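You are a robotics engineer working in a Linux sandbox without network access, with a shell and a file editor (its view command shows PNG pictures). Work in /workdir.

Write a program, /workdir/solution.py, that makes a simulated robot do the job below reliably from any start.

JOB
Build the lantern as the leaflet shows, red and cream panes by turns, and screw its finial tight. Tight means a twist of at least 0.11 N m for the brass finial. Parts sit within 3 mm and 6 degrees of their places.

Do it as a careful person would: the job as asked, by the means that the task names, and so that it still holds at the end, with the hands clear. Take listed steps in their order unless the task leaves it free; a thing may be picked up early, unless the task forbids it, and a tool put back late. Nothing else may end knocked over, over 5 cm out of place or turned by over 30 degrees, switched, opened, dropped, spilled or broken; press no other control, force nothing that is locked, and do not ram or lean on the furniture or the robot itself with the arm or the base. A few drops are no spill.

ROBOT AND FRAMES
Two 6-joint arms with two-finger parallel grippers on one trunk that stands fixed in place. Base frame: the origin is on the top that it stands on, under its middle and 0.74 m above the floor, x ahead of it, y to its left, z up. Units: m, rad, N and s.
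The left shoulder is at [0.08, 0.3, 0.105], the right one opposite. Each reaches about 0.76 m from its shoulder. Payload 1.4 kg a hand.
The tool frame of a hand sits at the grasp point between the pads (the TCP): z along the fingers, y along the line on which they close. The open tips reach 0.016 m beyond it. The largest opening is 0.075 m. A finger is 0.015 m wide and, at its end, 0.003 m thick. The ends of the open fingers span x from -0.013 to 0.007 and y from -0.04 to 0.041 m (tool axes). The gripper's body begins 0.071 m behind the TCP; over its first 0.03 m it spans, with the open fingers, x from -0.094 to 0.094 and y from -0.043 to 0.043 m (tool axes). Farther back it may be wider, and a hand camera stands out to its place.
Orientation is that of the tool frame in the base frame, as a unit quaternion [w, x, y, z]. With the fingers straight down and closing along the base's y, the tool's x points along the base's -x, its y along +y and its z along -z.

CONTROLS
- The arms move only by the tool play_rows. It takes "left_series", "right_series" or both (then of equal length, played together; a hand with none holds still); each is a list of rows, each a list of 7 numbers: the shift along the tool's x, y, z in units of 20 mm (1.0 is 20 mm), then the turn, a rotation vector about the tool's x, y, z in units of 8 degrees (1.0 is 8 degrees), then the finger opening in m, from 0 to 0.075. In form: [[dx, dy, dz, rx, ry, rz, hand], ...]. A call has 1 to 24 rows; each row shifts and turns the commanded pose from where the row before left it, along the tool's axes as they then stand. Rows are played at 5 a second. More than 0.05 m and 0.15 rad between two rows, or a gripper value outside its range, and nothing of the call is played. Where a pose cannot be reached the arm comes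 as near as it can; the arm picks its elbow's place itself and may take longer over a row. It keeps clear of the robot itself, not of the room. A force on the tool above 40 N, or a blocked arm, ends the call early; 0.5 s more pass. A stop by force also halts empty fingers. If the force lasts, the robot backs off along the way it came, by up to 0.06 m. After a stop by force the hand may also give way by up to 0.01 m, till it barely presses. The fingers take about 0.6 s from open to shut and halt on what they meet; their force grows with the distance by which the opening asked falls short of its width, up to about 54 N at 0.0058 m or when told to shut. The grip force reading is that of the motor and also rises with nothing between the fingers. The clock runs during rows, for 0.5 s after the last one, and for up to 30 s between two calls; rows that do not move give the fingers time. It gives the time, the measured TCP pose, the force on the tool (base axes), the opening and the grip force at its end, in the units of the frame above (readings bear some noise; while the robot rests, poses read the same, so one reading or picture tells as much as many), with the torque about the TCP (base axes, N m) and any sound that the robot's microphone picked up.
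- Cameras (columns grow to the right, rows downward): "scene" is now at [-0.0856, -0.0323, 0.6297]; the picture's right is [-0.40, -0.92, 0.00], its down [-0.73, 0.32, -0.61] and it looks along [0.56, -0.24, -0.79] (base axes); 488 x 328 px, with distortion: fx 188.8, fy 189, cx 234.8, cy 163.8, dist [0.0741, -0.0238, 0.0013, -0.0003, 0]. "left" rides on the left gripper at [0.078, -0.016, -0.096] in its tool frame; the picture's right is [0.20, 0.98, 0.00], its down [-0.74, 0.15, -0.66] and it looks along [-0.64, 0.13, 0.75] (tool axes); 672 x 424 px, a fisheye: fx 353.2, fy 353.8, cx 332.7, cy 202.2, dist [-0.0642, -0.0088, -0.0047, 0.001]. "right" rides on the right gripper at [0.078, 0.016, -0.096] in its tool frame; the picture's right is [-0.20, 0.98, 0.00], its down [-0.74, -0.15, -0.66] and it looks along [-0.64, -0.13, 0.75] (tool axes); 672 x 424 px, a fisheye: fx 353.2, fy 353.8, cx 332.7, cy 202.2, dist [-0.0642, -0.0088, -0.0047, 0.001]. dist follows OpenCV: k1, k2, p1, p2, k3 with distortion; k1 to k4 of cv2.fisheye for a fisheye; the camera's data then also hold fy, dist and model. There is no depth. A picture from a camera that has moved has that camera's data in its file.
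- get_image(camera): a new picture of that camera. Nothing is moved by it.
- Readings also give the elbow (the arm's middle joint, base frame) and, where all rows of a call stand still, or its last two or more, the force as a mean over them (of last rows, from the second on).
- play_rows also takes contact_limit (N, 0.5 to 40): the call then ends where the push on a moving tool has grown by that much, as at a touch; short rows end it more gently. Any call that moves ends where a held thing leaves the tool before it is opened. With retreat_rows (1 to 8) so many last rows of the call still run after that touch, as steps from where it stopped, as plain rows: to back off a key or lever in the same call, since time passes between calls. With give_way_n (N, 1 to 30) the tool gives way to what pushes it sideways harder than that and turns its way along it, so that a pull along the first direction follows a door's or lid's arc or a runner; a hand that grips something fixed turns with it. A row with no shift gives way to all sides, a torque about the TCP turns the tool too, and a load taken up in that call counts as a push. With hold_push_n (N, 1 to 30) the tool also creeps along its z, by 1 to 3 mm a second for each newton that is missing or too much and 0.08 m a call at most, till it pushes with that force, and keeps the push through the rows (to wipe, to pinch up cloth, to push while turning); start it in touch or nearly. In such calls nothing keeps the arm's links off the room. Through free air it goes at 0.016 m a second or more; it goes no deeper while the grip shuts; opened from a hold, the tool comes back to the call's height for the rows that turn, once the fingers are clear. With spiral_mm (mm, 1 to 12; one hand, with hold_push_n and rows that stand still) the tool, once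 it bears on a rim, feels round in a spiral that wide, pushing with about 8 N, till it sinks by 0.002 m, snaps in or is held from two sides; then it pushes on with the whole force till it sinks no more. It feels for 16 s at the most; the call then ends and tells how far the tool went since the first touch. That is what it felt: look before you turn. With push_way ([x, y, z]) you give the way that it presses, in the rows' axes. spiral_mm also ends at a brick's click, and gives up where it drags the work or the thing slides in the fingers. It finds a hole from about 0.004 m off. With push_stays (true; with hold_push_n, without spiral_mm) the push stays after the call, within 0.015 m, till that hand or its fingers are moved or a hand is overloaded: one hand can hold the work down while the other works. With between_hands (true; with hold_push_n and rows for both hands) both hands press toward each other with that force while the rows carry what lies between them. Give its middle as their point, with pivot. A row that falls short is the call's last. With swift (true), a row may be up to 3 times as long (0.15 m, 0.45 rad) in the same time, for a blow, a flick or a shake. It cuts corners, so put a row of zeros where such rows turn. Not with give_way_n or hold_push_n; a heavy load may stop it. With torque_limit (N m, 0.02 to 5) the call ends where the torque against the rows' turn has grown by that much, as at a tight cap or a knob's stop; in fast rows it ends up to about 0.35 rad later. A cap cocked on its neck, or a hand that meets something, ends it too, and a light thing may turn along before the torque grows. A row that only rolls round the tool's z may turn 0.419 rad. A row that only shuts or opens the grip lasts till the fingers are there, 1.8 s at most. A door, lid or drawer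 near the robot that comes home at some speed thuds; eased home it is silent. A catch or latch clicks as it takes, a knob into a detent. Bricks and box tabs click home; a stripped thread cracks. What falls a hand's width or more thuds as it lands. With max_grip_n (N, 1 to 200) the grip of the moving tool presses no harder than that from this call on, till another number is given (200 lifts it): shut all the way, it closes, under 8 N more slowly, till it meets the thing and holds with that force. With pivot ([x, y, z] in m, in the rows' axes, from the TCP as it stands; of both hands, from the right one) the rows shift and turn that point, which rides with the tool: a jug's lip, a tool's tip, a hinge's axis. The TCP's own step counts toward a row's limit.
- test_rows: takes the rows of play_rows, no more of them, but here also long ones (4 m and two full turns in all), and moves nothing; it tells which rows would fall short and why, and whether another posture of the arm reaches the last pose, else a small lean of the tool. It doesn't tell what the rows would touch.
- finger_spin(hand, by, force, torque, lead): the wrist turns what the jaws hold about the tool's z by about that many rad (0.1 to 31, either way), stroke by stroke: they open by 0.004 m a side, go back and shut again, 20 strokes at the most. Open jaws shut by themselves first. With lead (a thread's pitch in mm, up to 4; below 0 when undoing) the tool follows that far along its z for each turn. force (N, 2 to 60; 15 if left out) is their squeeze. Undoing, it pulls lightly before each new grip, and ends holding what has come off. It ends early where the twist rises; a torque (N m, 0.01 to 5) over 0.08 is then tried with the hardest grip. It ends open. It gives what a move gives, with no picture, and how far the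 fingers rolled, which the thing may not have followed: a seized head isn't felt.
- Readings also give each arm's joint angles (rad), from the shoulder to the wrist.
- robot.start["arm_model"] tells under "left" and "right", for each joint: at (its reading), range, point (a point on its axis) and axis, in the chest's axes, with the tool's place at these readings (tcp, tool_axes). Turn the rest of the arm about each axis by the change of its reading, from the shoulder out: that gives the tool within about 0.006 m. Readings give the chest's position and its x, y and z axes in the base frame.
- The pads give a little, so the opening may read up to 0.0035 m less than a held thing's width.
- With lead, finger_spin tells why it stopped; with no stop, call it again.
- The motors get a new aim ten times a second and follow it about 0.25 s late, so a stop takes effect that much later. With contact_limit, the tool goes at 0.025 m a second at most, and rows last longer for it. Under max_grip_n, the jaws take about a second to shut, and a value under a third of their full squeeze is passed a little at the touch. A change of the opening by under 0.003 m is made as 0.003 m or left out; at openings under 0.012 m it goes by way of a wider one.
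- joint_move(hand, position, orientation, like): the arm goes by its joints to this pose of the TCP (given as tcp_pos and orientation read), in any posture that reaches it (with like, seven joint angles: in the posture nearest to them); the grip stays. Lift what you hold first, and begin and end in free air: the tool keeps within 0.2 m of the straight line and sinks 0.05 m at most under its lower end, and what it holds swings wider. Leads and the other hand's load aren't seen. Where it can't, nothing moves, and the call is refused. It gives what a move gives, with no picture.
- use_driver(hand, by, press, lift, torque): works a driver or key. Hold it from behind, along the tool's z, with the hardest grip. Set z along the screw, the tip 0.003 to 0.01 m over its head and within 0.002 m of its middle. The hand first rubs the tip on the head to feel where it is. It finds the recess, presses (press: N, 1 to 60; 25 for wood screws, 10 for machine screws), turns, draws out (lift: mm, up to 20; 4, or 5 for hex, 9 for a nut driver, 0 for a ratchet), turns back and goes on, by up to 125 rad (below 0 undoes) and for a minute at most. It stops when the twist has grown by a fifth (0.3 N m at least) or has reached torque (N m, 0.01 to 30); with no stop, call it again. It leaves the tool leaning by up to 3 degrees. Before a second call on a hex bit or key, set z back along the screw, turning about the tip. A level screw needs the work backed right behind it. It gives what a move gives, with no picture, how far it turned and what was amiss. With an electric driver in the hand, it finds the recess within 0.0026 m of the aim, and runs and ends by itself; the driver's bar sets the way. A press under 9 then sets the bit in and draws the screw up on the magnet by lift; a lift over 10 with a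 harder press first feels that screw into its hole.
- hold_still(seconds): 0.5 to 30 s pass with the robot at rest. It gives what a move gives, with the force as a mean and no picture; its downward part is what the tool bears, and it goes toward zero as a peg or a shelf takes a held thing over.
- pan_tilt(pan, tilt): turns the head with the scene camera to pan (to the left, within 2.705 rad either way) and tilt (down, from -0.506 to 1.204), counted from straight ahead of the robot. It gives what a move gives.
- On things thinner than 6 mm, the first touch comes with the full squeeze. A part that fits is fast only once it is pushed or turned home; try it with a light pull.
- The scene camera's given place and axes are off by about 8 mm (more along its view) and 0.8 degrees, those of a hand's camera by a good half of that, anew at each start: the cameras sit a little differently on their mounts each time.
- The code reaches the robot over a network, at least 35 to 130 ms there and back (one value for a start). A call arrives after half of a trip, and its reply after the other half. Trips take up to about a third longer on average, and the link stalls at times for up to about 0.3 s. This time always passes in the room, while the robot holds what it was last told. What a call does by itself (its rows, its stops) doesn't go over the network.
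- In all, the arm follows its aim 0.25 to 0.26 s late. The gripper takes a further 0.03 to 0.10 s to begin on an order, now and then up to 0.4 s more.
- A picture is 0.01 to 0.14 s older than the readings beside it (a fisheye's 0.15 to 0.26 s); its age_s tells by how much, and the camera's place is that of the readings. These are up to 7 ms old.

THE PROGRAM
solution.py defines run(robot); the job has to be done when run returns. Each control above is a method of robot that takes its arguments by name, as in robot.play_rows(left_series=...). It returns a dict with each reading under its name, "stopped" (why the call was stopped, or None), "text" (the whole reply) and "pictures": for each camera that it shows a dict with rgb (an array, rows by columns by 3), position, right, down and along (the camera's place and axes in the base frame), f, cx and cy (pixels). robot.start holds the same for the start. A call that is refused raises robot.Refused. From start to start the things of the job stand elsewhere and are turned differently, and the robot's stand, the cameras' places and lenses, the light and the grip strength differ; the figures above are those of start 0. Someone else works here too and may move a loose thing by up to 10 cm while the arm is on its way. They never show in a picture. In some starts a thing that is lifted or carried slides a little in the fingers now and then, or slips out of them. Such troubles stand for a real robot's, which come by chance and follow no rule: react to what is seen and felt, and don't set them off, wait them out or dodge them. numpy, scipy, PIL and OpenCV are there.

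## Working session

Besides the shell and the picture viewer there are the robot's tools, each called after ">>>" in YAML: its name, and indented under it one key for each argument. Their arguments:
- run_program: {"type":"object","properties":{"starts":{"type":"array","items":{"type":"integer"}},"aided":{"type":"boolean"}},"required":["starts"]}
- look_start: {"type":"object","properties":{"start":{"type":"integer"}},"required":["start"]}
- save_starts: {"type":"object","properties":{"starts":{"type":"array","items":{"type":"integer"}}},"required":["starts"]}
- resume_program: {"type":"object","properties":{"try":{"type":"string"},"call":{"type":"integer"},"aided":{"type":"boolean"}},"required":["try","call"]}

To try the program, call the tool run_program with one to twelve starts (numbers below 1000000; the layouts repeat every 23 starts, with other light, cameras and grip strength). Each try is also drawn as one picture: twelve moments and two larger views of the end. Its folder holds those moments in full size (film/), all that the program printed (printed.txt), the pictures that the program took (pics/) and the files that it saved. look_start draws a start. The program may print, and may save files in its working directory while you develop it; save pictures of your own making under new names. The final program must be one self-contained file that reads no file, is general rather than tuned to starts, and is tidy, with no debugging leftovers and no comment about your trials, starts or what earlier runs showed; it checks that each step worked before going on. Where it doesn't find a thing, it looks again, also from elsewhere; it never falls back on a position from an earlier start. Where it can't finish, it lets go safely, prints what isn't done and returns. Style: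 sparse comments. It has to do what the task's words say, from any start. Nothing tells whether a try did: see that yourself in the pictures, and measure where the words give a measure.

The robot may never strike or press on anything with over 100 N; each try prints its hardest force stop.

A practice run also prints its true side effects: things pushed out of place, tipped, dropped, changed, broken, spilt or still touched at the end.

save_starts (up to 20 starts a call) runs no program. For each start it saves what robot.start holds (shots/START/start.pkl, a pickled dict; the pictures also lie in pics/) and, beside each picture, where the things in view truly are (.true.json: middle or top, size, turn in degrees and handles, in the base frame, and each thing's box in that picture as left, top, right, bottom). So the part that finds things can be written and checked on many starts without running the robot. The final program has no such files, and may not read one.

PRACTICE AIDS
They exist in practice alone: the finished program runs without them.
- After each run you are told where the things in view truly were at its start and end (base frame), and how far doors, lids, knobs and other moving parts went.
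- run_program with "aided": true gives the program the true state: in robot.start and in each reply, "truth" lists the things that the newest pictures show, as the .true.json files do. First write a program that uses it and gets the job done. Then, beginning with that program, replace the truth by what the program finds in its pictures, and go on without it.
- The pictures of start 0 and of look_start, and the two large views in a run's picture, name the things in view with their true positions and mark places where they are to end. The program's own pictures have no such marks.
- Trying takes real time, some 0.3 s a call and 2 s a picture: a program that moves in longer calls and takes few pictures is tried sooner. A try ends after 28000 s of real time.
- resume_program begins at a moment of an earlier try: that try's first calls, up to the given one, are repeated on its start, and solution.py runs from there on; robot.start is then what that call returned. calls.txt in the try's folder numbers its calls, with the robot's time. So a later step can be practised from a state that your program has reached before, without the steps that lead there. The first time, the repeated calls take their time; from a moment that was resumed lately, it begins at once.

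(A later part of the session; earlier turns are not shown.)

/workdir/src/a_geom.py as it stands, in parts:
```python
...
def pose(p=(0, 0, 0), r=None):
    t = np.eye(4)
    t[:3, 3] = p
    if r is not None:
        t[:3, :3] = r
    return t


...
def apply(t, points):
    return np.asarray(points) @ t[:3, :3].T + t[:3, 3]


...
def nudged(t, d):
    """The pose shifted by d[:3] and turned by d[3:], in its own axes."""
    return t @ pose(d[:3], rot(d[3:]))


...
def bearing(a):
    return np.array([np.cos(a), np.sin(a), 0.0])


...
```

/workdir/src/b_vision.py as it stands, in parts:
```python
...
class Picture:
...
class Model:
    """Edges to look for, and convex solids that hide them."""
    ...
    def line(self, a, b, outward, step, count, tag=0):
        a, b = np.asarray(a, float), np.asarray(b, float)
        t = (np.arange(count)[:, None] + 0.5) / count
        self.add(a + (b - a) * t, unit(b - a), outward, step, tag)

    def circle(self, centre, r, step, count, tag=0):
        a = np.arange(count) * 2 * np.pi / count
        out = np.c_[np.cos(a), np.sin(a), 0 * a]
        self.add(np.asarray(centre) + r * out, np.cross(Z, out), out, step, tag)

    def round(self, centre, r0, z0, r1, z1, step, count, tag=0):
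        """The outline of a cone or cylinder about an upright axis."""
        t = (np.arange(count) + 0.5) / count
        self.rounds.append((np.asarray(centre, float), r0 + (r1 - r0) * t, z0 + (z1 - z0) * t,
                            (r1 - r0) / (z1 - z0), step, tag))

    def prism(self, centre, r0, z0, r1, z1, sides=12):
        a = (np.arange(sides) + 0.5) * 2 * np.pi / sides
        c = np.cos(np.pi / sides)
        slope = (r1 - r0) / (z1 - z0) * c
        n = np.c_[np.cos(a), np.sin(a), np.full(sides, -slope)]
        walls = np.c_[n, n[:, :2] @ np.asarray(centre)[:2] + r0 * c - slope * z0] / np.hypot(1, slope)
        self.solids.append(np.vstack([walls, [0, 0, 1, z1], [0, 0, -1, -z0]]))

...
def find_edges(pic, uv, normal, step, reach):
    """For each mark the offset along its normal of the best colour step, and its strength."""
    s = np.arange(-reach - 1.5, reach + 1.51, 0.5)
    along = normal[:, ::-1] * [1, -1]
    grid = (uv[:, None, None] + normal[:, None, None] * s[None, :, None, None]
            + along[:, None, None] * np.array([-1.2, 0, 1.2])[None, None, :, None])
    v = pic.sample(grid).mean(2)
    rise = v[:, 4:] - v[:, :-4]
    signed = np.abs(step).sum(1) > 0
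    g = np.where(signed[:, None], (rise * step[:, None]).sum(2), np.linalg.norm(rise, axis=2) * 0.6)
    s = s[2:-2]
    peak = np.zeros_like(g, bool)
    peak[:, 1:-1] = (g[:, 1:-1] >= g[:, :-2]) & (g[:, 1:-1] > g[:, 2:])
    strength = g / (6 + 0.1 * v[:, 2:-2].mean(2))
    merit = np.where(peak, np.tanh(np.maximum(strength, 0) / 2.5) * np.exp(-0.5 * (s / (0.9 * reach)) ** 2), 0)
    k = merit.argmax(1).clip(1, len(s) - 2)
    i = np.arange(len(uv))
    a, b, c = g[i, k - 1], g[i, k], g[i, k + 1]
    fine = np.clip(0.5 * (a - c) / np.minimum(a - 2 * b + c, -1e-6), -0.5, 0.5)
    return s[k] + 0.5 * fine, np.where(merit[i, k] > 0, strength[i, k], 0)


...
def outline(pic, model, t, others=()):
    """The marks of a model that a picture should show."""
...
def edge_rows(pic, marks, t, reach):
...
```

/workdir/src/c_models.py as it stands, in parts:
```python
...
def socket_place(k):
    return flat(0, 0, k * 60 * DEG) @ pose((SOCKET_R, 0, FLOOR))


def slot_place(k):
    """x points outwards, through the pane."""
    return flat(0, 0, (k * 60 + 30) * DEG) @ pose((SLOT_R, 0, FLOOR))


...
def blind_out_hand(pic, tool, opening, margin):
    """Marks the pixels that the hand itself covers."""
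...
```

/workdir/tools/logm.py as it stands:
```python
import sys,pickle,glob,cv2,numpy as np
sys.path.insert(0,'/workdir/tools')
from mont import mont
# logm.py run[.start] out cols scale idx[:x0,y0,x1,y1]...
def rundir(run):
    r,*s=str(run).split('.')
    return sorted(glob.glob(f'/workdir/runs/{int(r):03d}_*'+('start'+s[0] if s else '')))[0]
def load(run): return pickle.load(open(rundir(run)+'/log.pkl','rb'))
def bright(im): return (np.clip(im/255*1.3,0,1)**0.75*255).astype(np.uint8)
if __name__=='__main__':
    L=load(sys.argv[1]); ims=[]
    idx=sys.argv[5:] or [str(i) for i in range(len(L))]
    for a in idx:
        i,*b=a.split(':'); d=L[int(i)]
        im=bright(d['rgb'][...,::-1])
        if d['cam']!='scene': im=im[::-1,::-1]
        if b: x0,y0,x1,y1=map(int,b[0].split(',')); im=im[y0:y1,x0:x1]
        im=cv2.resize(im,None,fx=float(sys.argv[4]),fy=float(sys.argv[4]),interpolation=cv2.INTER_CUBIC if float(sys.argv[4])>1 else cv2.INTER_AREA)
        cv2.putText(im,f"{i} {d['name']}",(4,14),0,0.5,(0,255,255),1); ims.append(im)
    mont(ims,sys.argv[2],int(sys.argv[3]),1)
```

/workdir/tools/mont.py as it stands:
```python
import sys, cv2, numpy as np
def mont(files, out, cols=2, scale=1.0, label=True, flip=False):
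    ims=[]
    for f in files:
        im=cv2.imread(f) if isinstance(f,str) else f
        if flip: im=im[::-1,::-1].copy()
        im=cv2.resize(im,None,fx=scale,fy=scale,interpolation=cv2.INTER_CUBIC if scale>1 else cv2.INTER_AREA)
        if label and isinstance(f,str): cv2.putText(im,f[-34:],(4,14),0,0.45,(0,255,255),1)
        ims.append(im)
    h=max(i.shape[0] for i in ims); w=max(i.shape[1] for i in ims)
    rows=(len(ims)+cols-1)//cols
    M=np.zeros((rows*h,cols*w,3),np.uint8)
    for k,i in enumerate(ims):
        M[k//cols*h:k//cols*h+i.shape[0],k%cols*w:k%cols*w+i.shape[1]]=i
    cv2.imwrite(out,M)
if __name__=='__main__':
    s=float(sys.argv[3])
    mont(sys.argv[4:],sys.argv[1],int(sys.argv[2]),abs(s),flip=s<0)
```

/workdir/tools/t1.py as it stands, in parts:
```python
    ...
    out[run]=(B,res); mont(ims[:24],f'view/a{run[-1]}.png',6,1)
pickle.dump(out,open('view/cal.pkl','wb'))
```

View /workdir/view/a3.png

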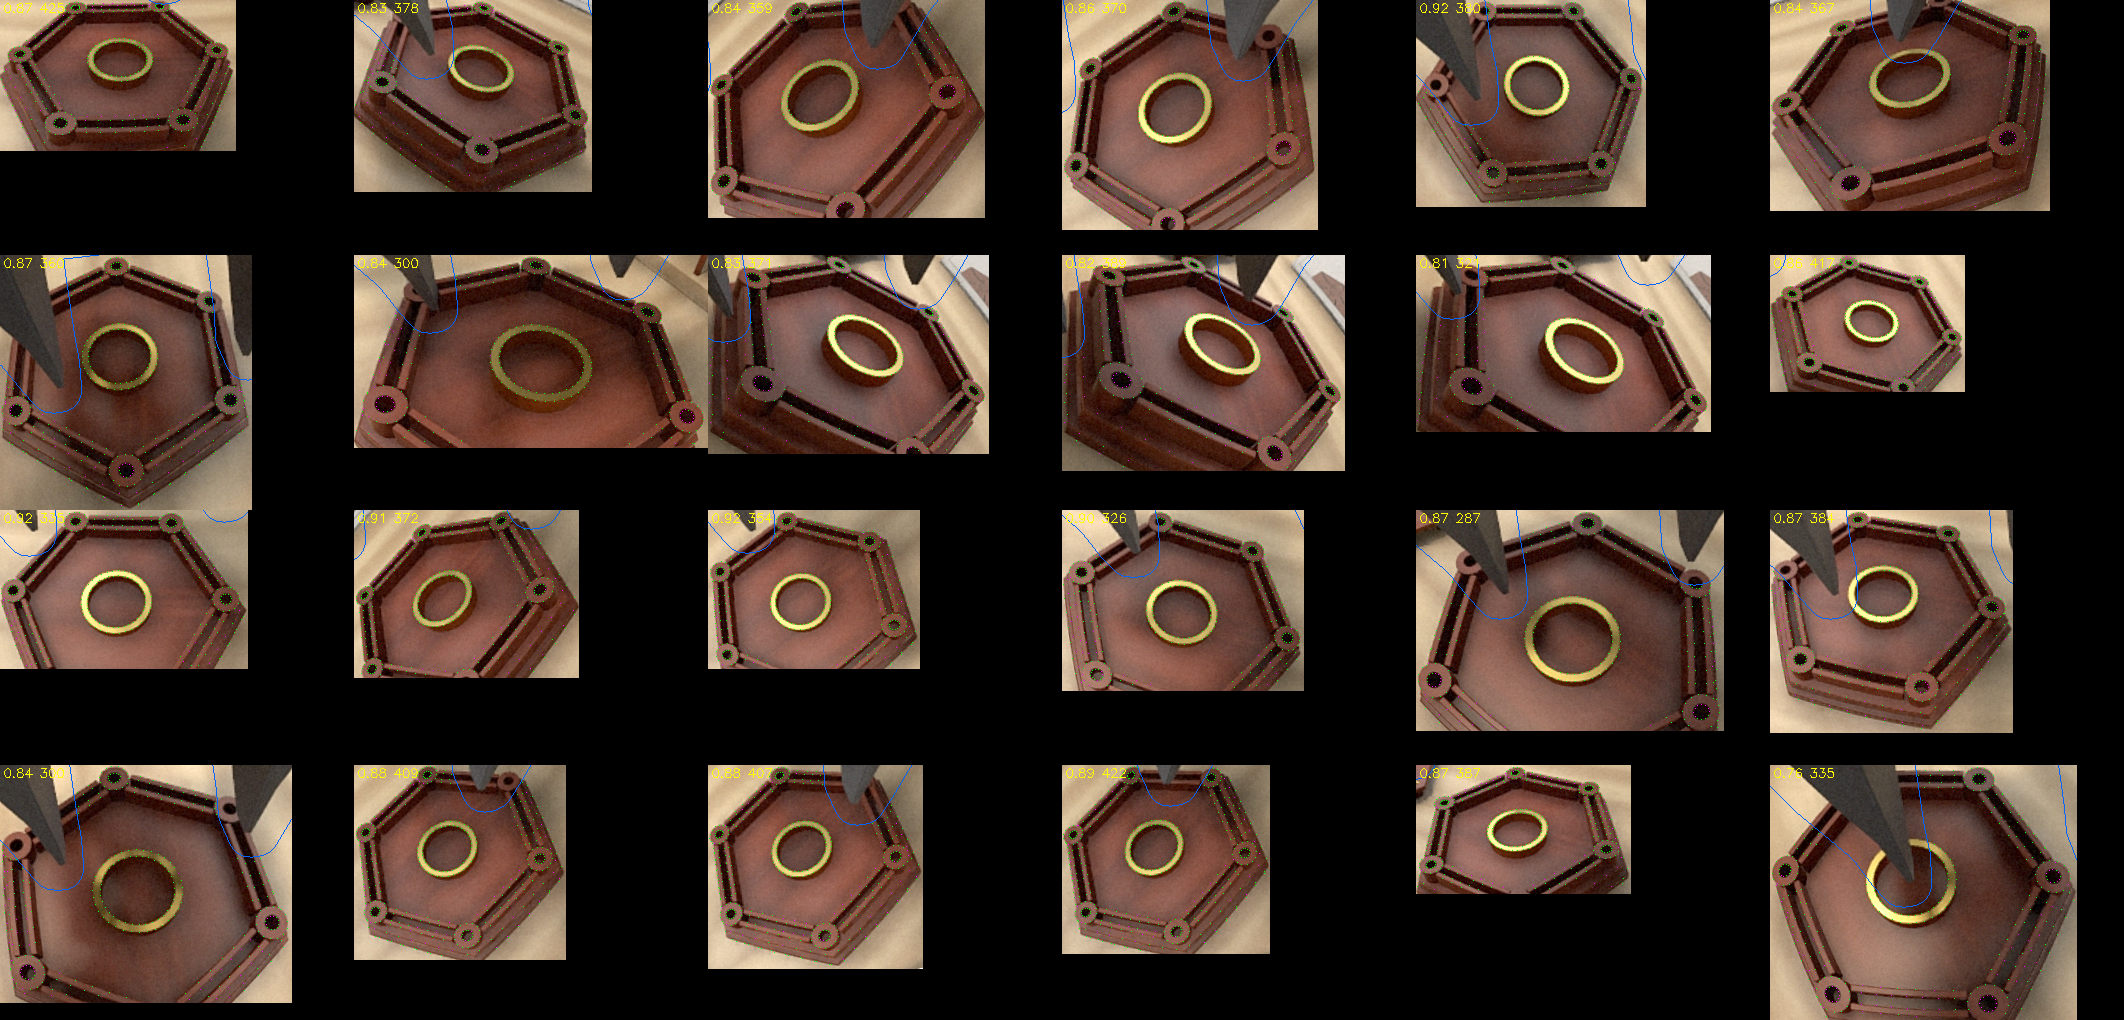

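```bash
cd /workdir; cat > tools/t2.py <<'E'
from core import *
def mk(P):
    m = Model()
    m.circle((0, 0, P['zr']), P['ri'], TO_BRASS, 36, 1)
    m.circle((0, 0, P['zr']), P['rr'], -TO_BRASS, 36, 2)
    m.prism((0, 0), P['R1'], 0, P['R1'], P['z1'], 6); m.prism((0, 0), P['R2'], 0, P['R2'], P['z2'], 6)
    for k in range(6):
        c = socket_place(k)[:3, 3] * [1, 1, 0]
        m.circle(c + SOCKET_TOP * Z, P['rh'], BRIGHTER, 12, 3)
        m.circle(c + SOCKET_TOP * Z, P['ro'], ANY, 14,4)
        m.prism(c, 0.009, 0, 0.009, SOCKET_TOP)
        t = slot_place(k); top = P['zw']-FLOOR
        for s in (-1, 1):
            ends = np.array([[0, -0.025, top], [0, 0.025, top]])
            m.line(*apply(t, ends + X * (P['wc']+s * P['w0'])), t[:3, 0] * s, BRIGHTER, 7,5)
            m.line(*apply(t, ends + X * (P['wc']+s * P['w1'])), t[:3, 0] * s, ANY, 6,6)
            m.box((s * 0.0045 - 0.0015, -0.027, 0), (s * 0.0045 + 0.0015, 0.027, top), t)
        a, b = bearing(k * 60 * DEG), bearing((k + 1) * 60 * DEG)
        for j,(r, z, step) in enumerate(((P['R1'], P['z0'], GREENER), (P['R1'], P['z1'], ANY), (P['R2'], P['z2'], ANY),(P['R2'], P['z1'], ANY))):
            m.line(a * r + z * Z, b * r + z * Z, t[:3, 0] - (j == 0) * Z, step, 8,7+j)
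    return m
P=dict(zr=.028,ri=.0192,rr=.0232,R1=.092,z0=0,z1=.007,R2=.086,z2=.019,rh=.0037,ro=.009,zw=.0306,wc=0,w0=.0028,w1=.0063)
cal=pickle.load(open('view/cal.pkl','rb')); V=[]
for run,(B,res) in cal.items():
    for d,r in zip([d for d in load(run) if d['name'].startswith('base')],res):
        pic=Picture(d); blind_out_hand(pic,r['tool'],d['g'],22); V.append([pic,pic.pose@r['inCam']])
names=list(P)
for it,reach in enumerate([4,3,3,2.5,2,2,2]):
    m=mk(P); dM=np.stack([(mk({**P,k:P[k]+1e-4}).marks[:,:3]-m.marks[:,:3])/1e-4 for k in names],-1)
    m.marks=np.c_[m.marks,np.arange(len(m.marks))]; H=np.eye(len(P))*1e3; g=np.zeros(len(P)); st=[]
    for v in V:
        pic,t=v; mm=outline(pic,m,t); J,off,s=edge_rows(pic,mm,t,reach)
        Jp=np.einsum('ni,nik->nk',J[:,:3],dM[mm[:,13].astype(int)])
        w=np.clip((s-.35)/1.2,0,1)/(1+(off/(0.4*reach))**2)**2
        A=np.linalg.inv(J.T@(J*w[:,None])); Bm=J.T@(Jp*w[:,None])
        H+=Jp.T@(Jp*w[:,None])-Bm.T@A@Bm; g+=Jp.T@(w*off)-Bm.T@A@J.T@(w*off)
        v[1]=nudged(t,A@J.T@(w*off)); st.append(np.c_[mm[:,12],off,s])
    d=np.linalg.solve(H,g); P={k:P[k]+1.3*x for k,x in zip(names,d)}
    print({k:round(float(x)*1000,2) for k,x in P.items()})
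st=np.vstack(st)
for k in range(1,11):
    a=st[st[:,0]==k]; print(k,len(a),'strength',np.median(a[:,2]).round(2),'mad',np.median(np.abs(a[a[:,2]>0.6,1])).round(2),'hit',((np.abs(a[:,1])<0.8)&(a[:,2]>0.6)).mean().round(2))
E
time python3 tools/t2.py
```

```text
{'zr': 27.92, 'ri': 19.23, 'rr': 23.1, 'R1': 91.91, 'z0': 1.55, 'z1': 6.96, 'R2': 86.28, 'z2': 18.97, 'rh': 4.09, 'ro': 8.95, 'zw': 30.83, 'wc': -0.06, 'w0': 3.04, 'w1': 6.22}
{'zr': 27.93, 'ri': 19.23, 'rr': 23.13, 'R1': 91.89, 'z0': 1.25, 'z1': 7.04, 'R2': 86.37, 'z2': 18.94, 'rh': 4.02, 'ro': 8.95, 'zw': 30.8, 'wc': -0.05, 'w0': 3.0, 'w1': 6.24}
{'zr': 27.94, 'ri': 19.23, 'rr': 23.12, 'R1': 91.88, 'z0': 1.13, 'z1': 7.03, 'R2': 86.46, 'z2': 18.87, 'rh': 4.03, 'ro': 8.95, 'zw': 30.81, 'wc': -0.05, 'w0': 3.01, 'w1': 6.24}
{'zr': 27.94, 'ri': 19.23, 'rr': 23.12, 'R1': 91.87, 'z0': 1.07, 'z1': 7.07, 'R2': 86.5, 'z2': 18.83, 'rh': 4.03, 'ro': 8.94, 'zw': 30.81, 'wc': -0.05, 'w0': 3.0, 'w1': 6.24}
{'zr': 27.94, 'ri': 19.23, 'rr': 23.12, 'R1': 91.85, 'z0': 1.02, 'z1': 7.12, 'R2': 86.52, 'z2': 18.81, 'rh': 4.03, 'ro': 8.94, 'zw': 30.81, 'wc': -0.05, 'w0': 3.0, 'w1': 6.25}
{'zr': 27.94, 'ri': 19.23, 'rr': 23.12, 'R1': 91.84, 'z0': 0.99, 'z1': 7.16, 'R2': 86.53, 'z2': 18.8, 'rh': 4.03, 'ro': 8.94, 'zw': 30.81, 'wc': -0.05, 'w0': 3.0, 'w1': 6.25}
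{'zr': 27.94, 'ri': 19.23, 'rr': 23.12, 'R1': 91.83, 'z0': 0.97, 'z1': 7.18, 'R2': 86.54, 'z2': 18.79, 'rh': 4.03, 'ro': 8.94, 'zw': 30.81, 'wc': -0.05, 'w0': 3.0, 'w1': 6.25}
1 2902 strength 4.38 mad 0.1 hit 1.0
2 2915 strength 3.99 mad 0.1 hit 1.0
3 4972 strength 3.54 mad 0.14 hit 1.0
4 5801 strength 2.66 mad 0.17 hit 0.92
5 6068 strength 3.27 mad 0.18 hit 0.92
6 5185 strength 2.47 mad 0.25 hit 0.78
7 753 strength 3.13 mad 0.2 hit 0.95
8 1534 strength 3.0 mad 0.16 hit 0.79
9 1938 strength 1.21 mad 0.58 hit 0.49
10 829 strength 0.82 mad 0.59 hit 0.44
real	0m5.672s
user	0m4.760s
sys	0m0.877s
```

```bash
cd /workdir; ls; ls src tools dev runs view | head -100; wc -l src/* tools/* dev/*
```

```text
dev
pics
runs
shots
solution.py
src
start0
tools
view
dev:
e1.py
e2.py
e3.py
lib0.py

runs:
004_start0
005_start0
006_start0
006_start3
007_start0

src:
a_geom.py
b_vision.py
c_models.py

tools:
cam.py
core.py
crop.py
fitbase0.py
kin.py
logm.py
mont.py
t1.py
t2.py

view:
a.png
a0.png
a3.png
b.png
cal.pkl
fit0.pkl
  166 src/a_geom.py
  268 src/b_vision.py
   80 src/c_models.py
   32 tools/cam.py
   21 tools/core.py
   13 tools/crop.py
   98 tools/fitbase0.py
   27 tools/kin.py
   20 tools/logm.py
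   18 tools/mont.py
   21 tools/t1.py
   42 tools/t2.py
   35 dev/e1.py
   36 dev/e2.py
   31 dev/e3.py
   89 dev/lib0.py
  997 total
```

```bash
cd /workdir; cat src/a_geom.py src/b_vision.py src/c_models.py
```

```text
"""Builds the table lantern: candle, six posts, red panes, cream panes, roof, finial.

The right hand does the work. Every part is placed by fitting a model of it to
pictures, since the arm's own readings are off by several millimetres and degrees.
"""
import cv2
import numpy as np
from scipy.spatial.transform import Rotation

MM = 1e-3
DEG = np.pi / 180
X, Y, Z = np.eye(3)


# ---------------------------------------------------------------- rigid motions

def unit(v):
    v = np.asarray(v, float)
    return v / (np.linalg.norm(v, axis=-1, keepdims=True) + 1e-15)


def length(v):
    return float(np.linalg.norm(v))


def skew(v):
    return np.array([[0, -v[2], v[1]], [v[2], 0, -v[0]], [-v[1], v[0], 0.0]])


def rot(v):
    a = length(v)
    if a < 1e-12:
        return np.eye(3)
    k = skew(np.asarray(v) / a)
    return np.eye(3) + np.sin(a) * k + (1 - np.cos(a)) * k @ k


def rotvec(r):
    return Rotation.from_matrix(r[:3, :3]).as_rotvec()


def pose(p=(0, 0, 0), r=None):
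    t = np.eye(4)
    t[:3, 3] = p
    if r is not None:
        t[:3, :3] = r
    return t


def flat(x, y, yaw=0.0, z=0.0):
    return pose((x, y, z), rot(Z * yaw))


def inv(t):
    return pose(-t[:3, :3].T @ t[:3, 3], t[:3, :3].T)


def apply(t, points):
    return np.asarray(points) @ t[:3, :3].T + t[:3, 3]


def shifted(t, d):
    return pose(d) @ t


def nudged(t, d):
    """The pose shifted by d[:3] and turned by d[3:], in its own axes."""
    return t @ pose(d[:3], rot(d[3:]))


def gap(a, b):
    """The nudge that takes pose a to pose b."""
    d = inv(a) @ b
    return np.r_[d[:3, 3], rotvec(d)]


def turned(t, v, about):
    return pose(about) @ pose(r=rot(v)) @ pose(-np.asarray(about)) @ t


def swing(a, b):
    """The smallest turn that takes direction a to direction b."""
    axis = np.cross(a, b)
    return unit(axis) * np.arctan2(length(axis), np.dot(a, b))


def wrap(a, period=2 * np.pi):
    return (a + period / 2) % period - period / 2


def heading(v):
    return float(np.arctan2(v[1], v[0]))


def bearing(a):
    return np.array([np.cos(a), np.sin(a), 0.0])


def lean(t):
    return float(np.arccos(np.clip(t[2, 2], -1, 1)))


def hand_axes(yaw, tilt=0.0):
    """Fingers down, then tilted towards the heading yaw; the camera is behind."""
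    return rot(Z * yaw) @ rot(-Y * tilt) @ np.diag([-1.0, 1.0, -1.0])


# ---------------------------------------------------------------- arm kinematics

JOINT_RANGE = np.array([[-2.583, 3.019], [-1.536, 2.059], [0.035, 3.054],
                        [-1.536, 1.536], [0.035, 3.107], [-2.059, 2.059]])
SIGN = {"right": 1.0, "left": -1.0}
UPPER_ARM, FOREARM, WRIST = 0.264, np.array([-0.06, 0.0, 0.245]), 0.074
HAND = np.array([0.044, 0.0, 0.1663])


def shoulder(side):
    return np.array([0.06, -0.3 * SIGN[side], 0.105])


def chain(side, q):
    """The tool's pose, a point on each joint's axis, and the axes."""
    s = SIGN[side]
    r1 = rot(Z * s * q[0])
    p1 = shoulder(side)
    p2 = p1 + r1[:, 0] * 0.02
    p3 = p2 + r1 @ rot(Y * q[1])[:, 2] * UPPER_ARM
    p4 = p3 + r1 @ rot(Y * (q[1] + q[2])) @ FOREARM
    r4 = r1 @ rot(Y * (q[1] + q[2] + q[3]))
    p5 = p4 + r4[:, 2] * WRIST
    r6 = r4 @ rot(X * s * (q[4] - np.pi / 2)) @ rot(Z * s * q[5])
    axes = np.array([s * Z, r1[:, 1], r1[:, 1], r1[:, 1], s * r4[:, 0], s * r6[:, 2]])
    return pose(p5 + r6 @ HAND, r6), np.array([p1, p2, p3, p4, p5, p5]), axes


def forward(side, q):
    return chain(side, q)[0]


def inverse(side, t):
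    """Joint angles for a tool pose, and how far they stay within their ranges."""
    s = SIGN[side]
    w = t[:3, 3] - t[:3, :3] @ HAND - shoulder(side)
    a = heading(w)
    m = rot(-Z * a) @ t[:3, :3]
    sway = np.arcsin(np.clip(m[1, 2], -1, 1))
    pitch = np.arctan2(m[0, 2], m[2, 2]) % (2 * np.pi)
    roll = heading(((rot(Y * pitch) @ rot(-X * sway)).T @ m)[:, 0])
    u = np.hypot(w[0], w[1]) - 0.02 - WRIST * np.sin(pitch)
    v = w[2] - WRIST * np.cos(pitch)
    fore = length(FOREARM)
    c = (u * u + v * v - UPPER_ARM ** 2 - fore ** 2) / (2 * UPPER_ARM * fore)
    bend = np.arccos(np.clip(c, -1, 1))
    q2 = np.arctan2(u, v) - np.arctan2(fore * np.sin(bend), UPPER_ARM + fore * np.cos(bend))
    q3 = bend + np.arctan2(-FOREARM[0], FOREARM[2])
    q = np.array([s * a, q2, q3, pitch - q2 - q3, np.pi / 2 - s * sway, s * roll])
    room = min((q - JOINT_RANGE[:, 0]).min(), (JOINT_RANGE[:, 1] - q).min(), 2 * (0.96 - c))
    return q, room


def bearing_from(side, p):
    return heading(np.asarray(p)[:2] - shoulder(side)[:2])


def radius_from(side, p):
    return length(np.asarray(p)[:2] - shoulder(side)[:2])


# ---------------------------------------------------------------- pictures

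class Picture:
    def __init__(self, data):
        self.rgb = np.asarray(data["rgb"], np.float32)
        self.soft = cv2.GaussianBlur(self.rgb, (0, 0), 0.6)
        u, _, v = np.linalg.svd(np.array([data["right"], data["down"], data["along"]], float).T)
        self.read = pose(data["position"], u @ v)
        self.pose = self.read
        self.f = np.array([data["f"], data.get("fy", data["f"])], float)
        self.c = np.array([data["cx"], data["cy"]], float)
        self.k = np.r_[np.asarray(data.get("dist", []), float), np.zeros(5)][:5]
        self.fisheye = data.get("model") == "fisheye"
        self.size = np.array(self.rgb.shape[1::-1])
        self.blind = np.zeros(self.rgb.shape[:2], np.uint8)

    def pixels(self, c):
        """Pixels of points given in the camera's axes."""
        k = self.k
        if self.fisheye:
            r = np.hypot(c[..., 0], c[..., 1]) + 1e-12
            t = np.minimum(np.arctan2(r, c[..., 2]), 1.35)
            s = t * t
            m = c[..., :2] * (t * (1 + s * (k[0] + s * (k[1] + s * (k[2] + s * k[3])))) / r)[..., None]
        else:
            x, y = (c[..., i] / np.maximum(c[..., 2], 1e-3) for i in (0, 1))
            s = np.minimum(x * x + y * y, 3.0)
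            g = 1 + s * (k[0] + s * (k[1] + s * k[4]))
            m = np.stack([x * g + 2 * k[2] * x * y + k[3] * (s + 2 * x * x),
                          y * g + 2 * k[3] * x * y + k[2] * (s + 2 * y * y)], -1)
        return m * self.f + self.c

    def project(self, points):
        return self.pixels(apply(inv(self.pose), points))

    def rays(self, uv):
        """Unit rays through pixels, in the camera's axes."""
        uv = np.asarray(uv, float)
        m = (uv - self.c) / self.f
        for _ in range(25):
            if self.fisheye:
                t = np.linalg.norm(m, axis=-1, keepdims=True)
                c = np.concatenate([unit(m) * np.sin(t), np.cos(t)], -1)
            else:
                c = unit(np.concatenate([m, np.ones_like(m[..., :1])], -1))
            m = m + 0.8 * (uv - self.pixels(c)) / self.f
        return c

    def on_level(self, uv, z):
        d = self.rays(uv) @ self.pose[:3, :3].T
        return self.pose[:3, 3] + d * ((z - self.pose[2, 3]) / np.minimum(d[..., 2], -1e-3))[..., None]

    def usable(self, uv, border=4):
        inside = ((uv > border) & (uv < self.size - 1 - border)).all(-1)
        if self.fisheye:
            inside &= np.linalg.norm(uv - self.c, axis=-1) < 0.49 * self.size[0]
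        i = np.clip(np.rint(uv), 0, self.size - 1).astype(int)
        return inside & (self.blind[i[..., 1], i[..., 0]] == 0)

    def sample(self, uv, image=None):
        image = self.soft if image is None else image
        m = np.ascontiguousarray(uv, np.float32).reshape(-1, 2)
        count = len(m)
        m = np.vstack([m, np.zeros((-count % 512 + 512, 2), np.float32)]).reshape(-1, 512, 2)
        out = cv2.remap(image, m, None, cv2.INTER_LINEAR, borderMode=cv2.BORDER_REPLICATE)
        return out.reshape((-1,) + image.shape[2:])[:count].reshape(uv.shape[:-1] + image.shape[2:])


# ---------------------------------------------------------------- models and their fit

# Colour steps across an edge, seen from its inner side to its outer side.
BRIGHTER = np.array([0.33, 0.33, 0.33])
GREENER = np.array([0.0, 1.0, 0.0])
TO_BRASS = np.array([-0.1, 1.2, -0.6])
ANY = np.zeros(3)


class Model:
    """Edges to look for, and convex solids that hide them."""

    def __init__(self):
        self.marks = np.zeros((0, 13))
        self.rounds = []
        self.solids = []

    def add(self, points, along, outward, step, tag):
        n = len(points)
        rows = [np.broadcast_to(a, (n, 3)) for a in (points, along, outward, step)]
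        self.marks = np.vstack([self.marks, np.hstack(rows + [np.full((n, 1), tag)])])

    def line(self, a, b, outward, step, count, tag=0):
        a, b = np.asarray(a, float), np.asarray(b, float)
        t = (np.arange(count)[:, None] + 0.5) / count
        self.add(a + (b - a) * t, unit(b - a), outward, step, tag)

    def circle(self, centre, r, step, count, tag=0):
        a = np.arange(count) * 2 * np.pi / count
        out = np.c_[np.cos(a), np.sin(a), 0 * a]
        self.add(np.asarray(centre) + r * out, np.cross(Z, out), out, step, tag)

    def round(self, centre, r0, z0, r1, z1, step, count, tag=0):
        """The outline of a cone or cylinder about an upright axis."""
        t = (np.arange(count) + 0.5) / count
        self.rounds.append((np.asarray(centre, float), r0 + (r1 - r0) * t, z0 + (z1 - z0) * t,
                            (r1 - r0) / (z1 - z0), step, tag))

    def prism(self, centre, r0, z0, r1, z1, sides=12):
        a = (np.arange(sides) + 0.5) * 2 * np.pi / sides
        c = np.cos(np.pi / sides)
        slope = (r1 - r0) / (z1 - z0) * c
        n = np.c_[np.cos(a), np.sin(a), np.full(sides, -slope)]
        walls = np.c_[n, n[:, :2] @ np.asarray(centre)[:2] + r0 * c - slope * z0] / np.hypot(1, slope)
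        self.solids.append(np.vstack([walls, [0, 0, 1, z1], [0, 0, -1, -z0]]))

    def box(self, low, high, t=np.eye(4)):
        planes = np.c_[np.vstack([np.eye(3), -np.eye(3)]), np.r_[high, -np.asarray(low)]]
        self.solids.append(moved_solid(planes, t))

    def include(self, other, t):
        m = other.marks.copy()
        m[:, :3] = apply(t, m[:, :3])
        m[:, 3:6] = m[:, 3:6] @ t[:3, :3].T
        m[:, 6:9] = m[:, 6:9] @ t[:3, :3].T
        self.marks = np.vstack([self.marks, m])
        self.rounds += [(apply(t, c * [1, 1, 0]), r, z + t[2, 3], *rest) for c, r, z, *rest in other.rounds]
        self.solids += [moved_solid(s, t) for s in other.solids]
        return self

    def seen_from(self, eye):
        rows = [self.marks]
        for centre, r, z, slope, step, tag in self.rounds:
            d = eye[:2] - centre[:2]
            c = (r + slope * (eye[2] - z)) / max(length(d), 1e-6)
            ok = np.abs(c) < 0.95
            for sign in (-1, 1):
                a = heading(d) + sign * np.arccos(c[ok])
                out = np.c_[np.cos(a), np.sin(a), 0 * a]
                points = np.c_[centre[:2] + out[:, :2] * r[ok, None], z[ok]]
                rows.append(np.hstack([points, unit(Z + slope * out), out,
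                                       np.tile(np.r_[step, tag], (len(a), 1))]))
        return np.vstack(rows)


def moved_solid(planes, t):
    n = planes[:, :3] @ t[:3, :3].T
    return np.c_[n, planes[:, 3] + n @ t[:3, 3]]


def hidden(points, eye, solids, grow=-0.0003):
    out = np.zeros(len(points), bool)
    d = eye - points
    for s in solids:
        k = d @ s[:, :3].T
        k[np.abs(k) < 1e-12] = 1e-12
        t = (s[:, 3] + grow - points @ s[:, :3].T) / k
        out |= np.where(k < 0, t, 0).max(1).clip(0) < np.where(k > 0, t, 1).min(1).clip(None, 1)
    return out


def find_edges(pic, uv, normal, step, reach):
    """For each mark the offset along its normal of the best colour step, and its strength."""
    s = np.arange(-reach - 1.5, reach + 1.51, 0.5)
    along = normal[:, ::-1] * [1, -1]
    grid = (uv[:, None, None] + normal[:, None, None] * s[None, :, None, None]
            + along[:, None, None] * np.array([-1.2, 0, 1.2])[None, None, :, None])
    v = pic.sample(grid).mean(2)
    rise = v[:, 4:] - v[:, :-4]
    signed = np.abs(step).sum(1) > 0
    g = np.where(signed[:, None], (rise * step[:, None]).sum(2), np.linalg.norm(rise, axis=2) * 0.6)
    s = s[2:-2]
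    peak = np.zeros_like(g, bool)
    peak[:, 1:-1] = (g[:, 1:-1] >= g[:, :-2]) & (g[:, 1:-1] > g[:, 2:])
    strength = g / (6 + 0.1 * v[:, 2:-2].mean(2))
    merit = np.where(peak, np.tanh(np.maximum(strength, 0) / 2.5) * np.exp(-0.5 * (s / (0.9 * reach)) ** 2), 0)
    k = merit.argmax(1).clip(1, len(s) - 2)
    i = np.arange(len(uv))
    a, b, c = g[i, k - 1], g[i, k], g[i, k + 1]
    fine = np.clip(0.5 * (a - c) / np.minimum(a - 2 * b + c, -1e-6), -0.5, 0.5)
    return s[k] + 0.5 * fine, np.where(merit[i, k] > 0, strength[i, k], 0)


class Fit:
    """A model's pose in the base frame, with what the edges tell about it (own axes)."""

    def __init__(self, t, info, pull, match, seen, marks, hits):
        self.pose, self.info, self.pull = t, info, pull
        self.match, self.seen = match, seen
        self.marks, self.hits = marks, hits

    def share(self, tag):
        mine = self.marks[:, 12] == tag
        return float(self.hits[mine].mean()) if mine.sum() >= 3 else 0.0


def outline(pic, model, t, others=()):
    """The marks of a model that a picture should show."""
    to_cam = inv(pic.pose) @ t
    eye = inv(to_cam)[:3, 3]
    marks = model.seen_from(eye)
    marks = marks[pic.usable(pic.pixels(apply(to_cam, marks[:, :3])))]
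    marks = marks[~hidden(marks[:, :3], eye, model.solids)]
    if len(others) and len(marks):
        marks = marks[~hidden(apply(t, marks[:, :3]), pic.pose[:3, 3], others, 0.0015)]
    return marks


def edge_rows(pic, marks, t, reach):
    to_cam = inv(pic.pose) @ t
    r = to_cam[:3, :3]
    c = apply(to_cam, marks[:, :3])
    uv = pic.pixels(c)
    slope = np.stack([(pic.pixels(c + 1e-5 * r[:, i]) - uv) / 1e-5 for i in range(3)], -1)
    normal = unit(np.einsum("nij,nj->ni", slope, marks[:, 3:6]))[:, ::-1] * [1, -1]
    side = np.einsum("ni,nij,nj->n", normal, slope, marks[:, 6:9])
    normal = normal * np.where(side < 0, -1, 1)[:, None]
    offset, strength = find_edges(pic, uv, normal, marks[:, 9:12], reach)
    g = np.einsum("ni,nij->nj", normal, slope)
    return np.hstack([g, np.cross(marks[:, :3], g)]), offset, strength


def fit(pics, model, guess, spread, reaches=(4, 3, 2, 2, 1.5), others=(), start=None):
    """Fits a model to the edges in pictures; spread is the guess's 6 x 6 covariance or deviations."""
    pics = pics if isinstance(pics, (list, tuple)) else [pics]
    spread = np.asarray(spread, float)
    prior = np.linalg.inv(spread if spread.ndim == 2 else np.diag(spread ** 2 + 1e-14))
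    t = guess if start is None else start
    for n, reach in enumerate(reaches):
        if n % 2 == 0:
            marks = [outline(p, model, t, others) for p in pics]
        rows = [edge_rows(p, m, t, reach) for p, m in zip(pics, marks) if len(m)]
        if not rows:
            return Fit(t, np.zeros((6, 6)), np.zeros(6), 0.0, 0, np.zeros((0, 13)), np.zeros(0, bool))
        jac, offset, strength = (np.concatenate(a) for a in zip(*rows))
        trust = np.clip((strength - 0.35) / 1.2, 0, 1) / 0.6 ** 2
        d = np.zeros(6)
        for scale in np.geomspace(reach, max(0.5, 0.25 * reach), 5):
            w = trust / (1 + ((offset - jac @ d) / scale) ** 2) ** 2
            info = jac.T @ (jac * w[:, None])
            d = np.linalg.solve(info + prior, jac.T @ (w * offset) + prior @ gap(t, guess))
        t = nudged(t, d)
    miss = offset - jac @ d
    hits = (np.abs(miss) < 0.8) & (strength > 0.6)
    return Fit(t, info, jac.T @ (w * miss), float(hits.mean()), len(hits), np.vstack(marks), hits)


def sweep(pic, model, poses, blur=2.0, others=(), around=None):
    """How well the model's edges meet the picture's at each of many nearby poses."""
    around = poses[len(poses) // 2] if around is None else around
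    marks = outline(pic, model, around, others)
    if len(marks) < 8:
        return np.zeros(len(poses))
    marks = marks[::max(1, len(marks) // 160)]
    image = cv2.GaussianBlur(pic.rgb, (0, 0), blur * 0.6)
    to_cam = inv(pic.pose)
    base = apply(to_cam @ around, marks[:, :3])
    r = (to_cam @ around)[:3, :3]
    uv = pic.pixels(base)
    normal = unit(pic.pixels(base + 1e-5 * marks[:, 3:6] @ r.T) - uv)[:, ::-1] * [1, -1]
    side = ((pic.pixels(base + 1e-5 * marks[:, 6:9] @ r.T) - uv) * normal).sum(1)
    normal = normal * np.where(side < 0, -blur, blur)[:, None] * 0.75
    t = to_cam @ np.asarray(poses)
    uv = pic.pixels(np.einsum("kij,nj->kni", t[:, :3, :3], marks[:, :3]) + t[:, None, :3, 3])
    a, b = pic.sample(uv - normal, image), pic.sample(uv + normal, image)
    signed = np.abs(marks[:, 9:12]).sum(1) > 0
    g = np.where(signed, ((b - a) * marks[:, 9:12]).sum(2), 0.4 * np.linalg.norm(b - a, axis=2))
    return (np.tanh(g / (12 + 0.1 * (a + b).mean(2))) * pic.usable(uv)).mean(1)


# ---------------------------------------------------------------- the parts

BASE_R, SOCKET_R, SOCKET_TOP, FLOOR, RING_TOP = 0.092, 0.072, 0.031, 0.019, 0.028
SLOT_R = SOCKET_R * np.cos(30 * DEG)
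RING, HOLE = 1, 2


def socket_place(k):
    return flat(0, 0, k * 60 * DEG) @ pose((SOCKET_R, 0, FLOOR))


def slot_place(k):
    """x points outwards, through the pane."""
    return flat(0, 0, (k * 60 + 30) * DEG) @ pose((SLOT_R, 0, FLOOR))


def make_base():
    m = Model()
    m.circle((0, 0, RING_TOP), 0.0192, TO_BRASS, 36, RING)
    m.circle((0, 0, RING_TOP), 0.0232, -TO_BRASS, 36, RING)
    m.prism((0, 0), BASE_R, 0, BASE_R, 0.007, 6)
    m.prism((0, 0), 0.086, 0, 0.086, FLOOR, 6)
    for k in range(6):
        c = socket_place(k)[:3, 3] * [1, 1, 0]
        m.circle(c + SOCKET_TOP * Z, 0.0037, BRIGHTER, 12, HOLE)
        m.circle(c + SOCKET_TOP * Z, 0.009, ANY, 14)
        m.prism(c, 0.009, 0, 0.009, SOCKET_TOP)
        t = slot_place(k)
        top = SOCKET_TOP - FLOOR - 0.0004
        for s in (-1, 1):
            ends = np.array([[0, -0.025, top], [0, 0.025, top]])
            m.line(*apply(t, ends + X * s * 0.0028), t[:3, 0] * s, BRIGHTER, 7)
            m.line(*apply(t, ends + X * s * 0.0063), t[:3, 0] * s, ANY, 6)
            m.box((s * 0.0045 - 0.0018, -0.027, 0), (s * 0.0045 + 0.0018, 0.027, top), t)
        a, b = bearing(k * 60 * DEG), bearing((k + 1) * 60 * DEG)
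        for r, z, step in ((BASE_R, 0, GREENER), (BASE_R, 0.007, ANY), (0.086, FLOOR, ANY)):
            m.line(a * r + z * Z, b * r + z * Z, t[:3, 0] - (z == 0) * Z, step, 8)
    return m


# A finger in the tool's axes: z, then the x of its slanted edge and its thickness.
FINGER = np.array([[0.016, -0.005, 0.0027], [0.007, -0.0115, 0.0047], [-0.0105, -0.028, 0.008],
                   [-0.023, -0.040, 0.013], [-0.036, -0.062, 0.019], [-0.056, -0.094, 0.027],
                   [-0.066, -0.094, 0.027]])
FINGER_BACK = 0.007


def finger_corners(opening, s):
    return np.array([[[x, s * (opening / 2 + y), z] for x in (FINGER_BACK, edge) for y in (0, thick)]
                     for z, edge, thick in FINGER])


def blind_out_hand(pic, tool, opening, margin):
    """Marks the pixels that the hand itself covers."""
    parts = [np.array([[x, y, -0.06] for x in np.linspace(-0.094, 0.012, 6) for y in np.linspace(-0.07, 0.07, 9)]
                      + [[0.012, y, -0.1] for y in np.linspace(-0.07, 0.07, 9)])]
    for s in (-1, 1):
        c = finger_corners(opening, s)
        parts += [np.vstack(pair) for pair in zip(c, c[1:])]
    pic.blind[:] = 0
    for points in parts:
        cv2.fillConvexPoly(pic.blind, cv2.convexHull(np.rint(pic.project(apply(tool, points))).astype(np.int32)), 1)
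    pic.blind = cv2.dilate(pic.blind, cv2.getStructuringElement(cv2.MORPH_ELLIPSE, (2 * margin + 1,) * 2))


def make_fingers(opening):
    m = Model()
    for s in (-1, 1):
        c = finger_corners(opening, s)
        for i, count in ((0, 5), (1, 8), (2, 5), (3, 5)):
            m.line(c[i, 1], c[i + 1, 1], s * Y, ANY, count)
        m.line(c[0, 0], c[0, 1], Z, ANY, 3)
        for i, count in ((0, 4), (1, 8)):
            m.line(c[i, 2], c[i + 1, 2], -s * Y, ANY, count)
    return m


BASE = make_base()
```

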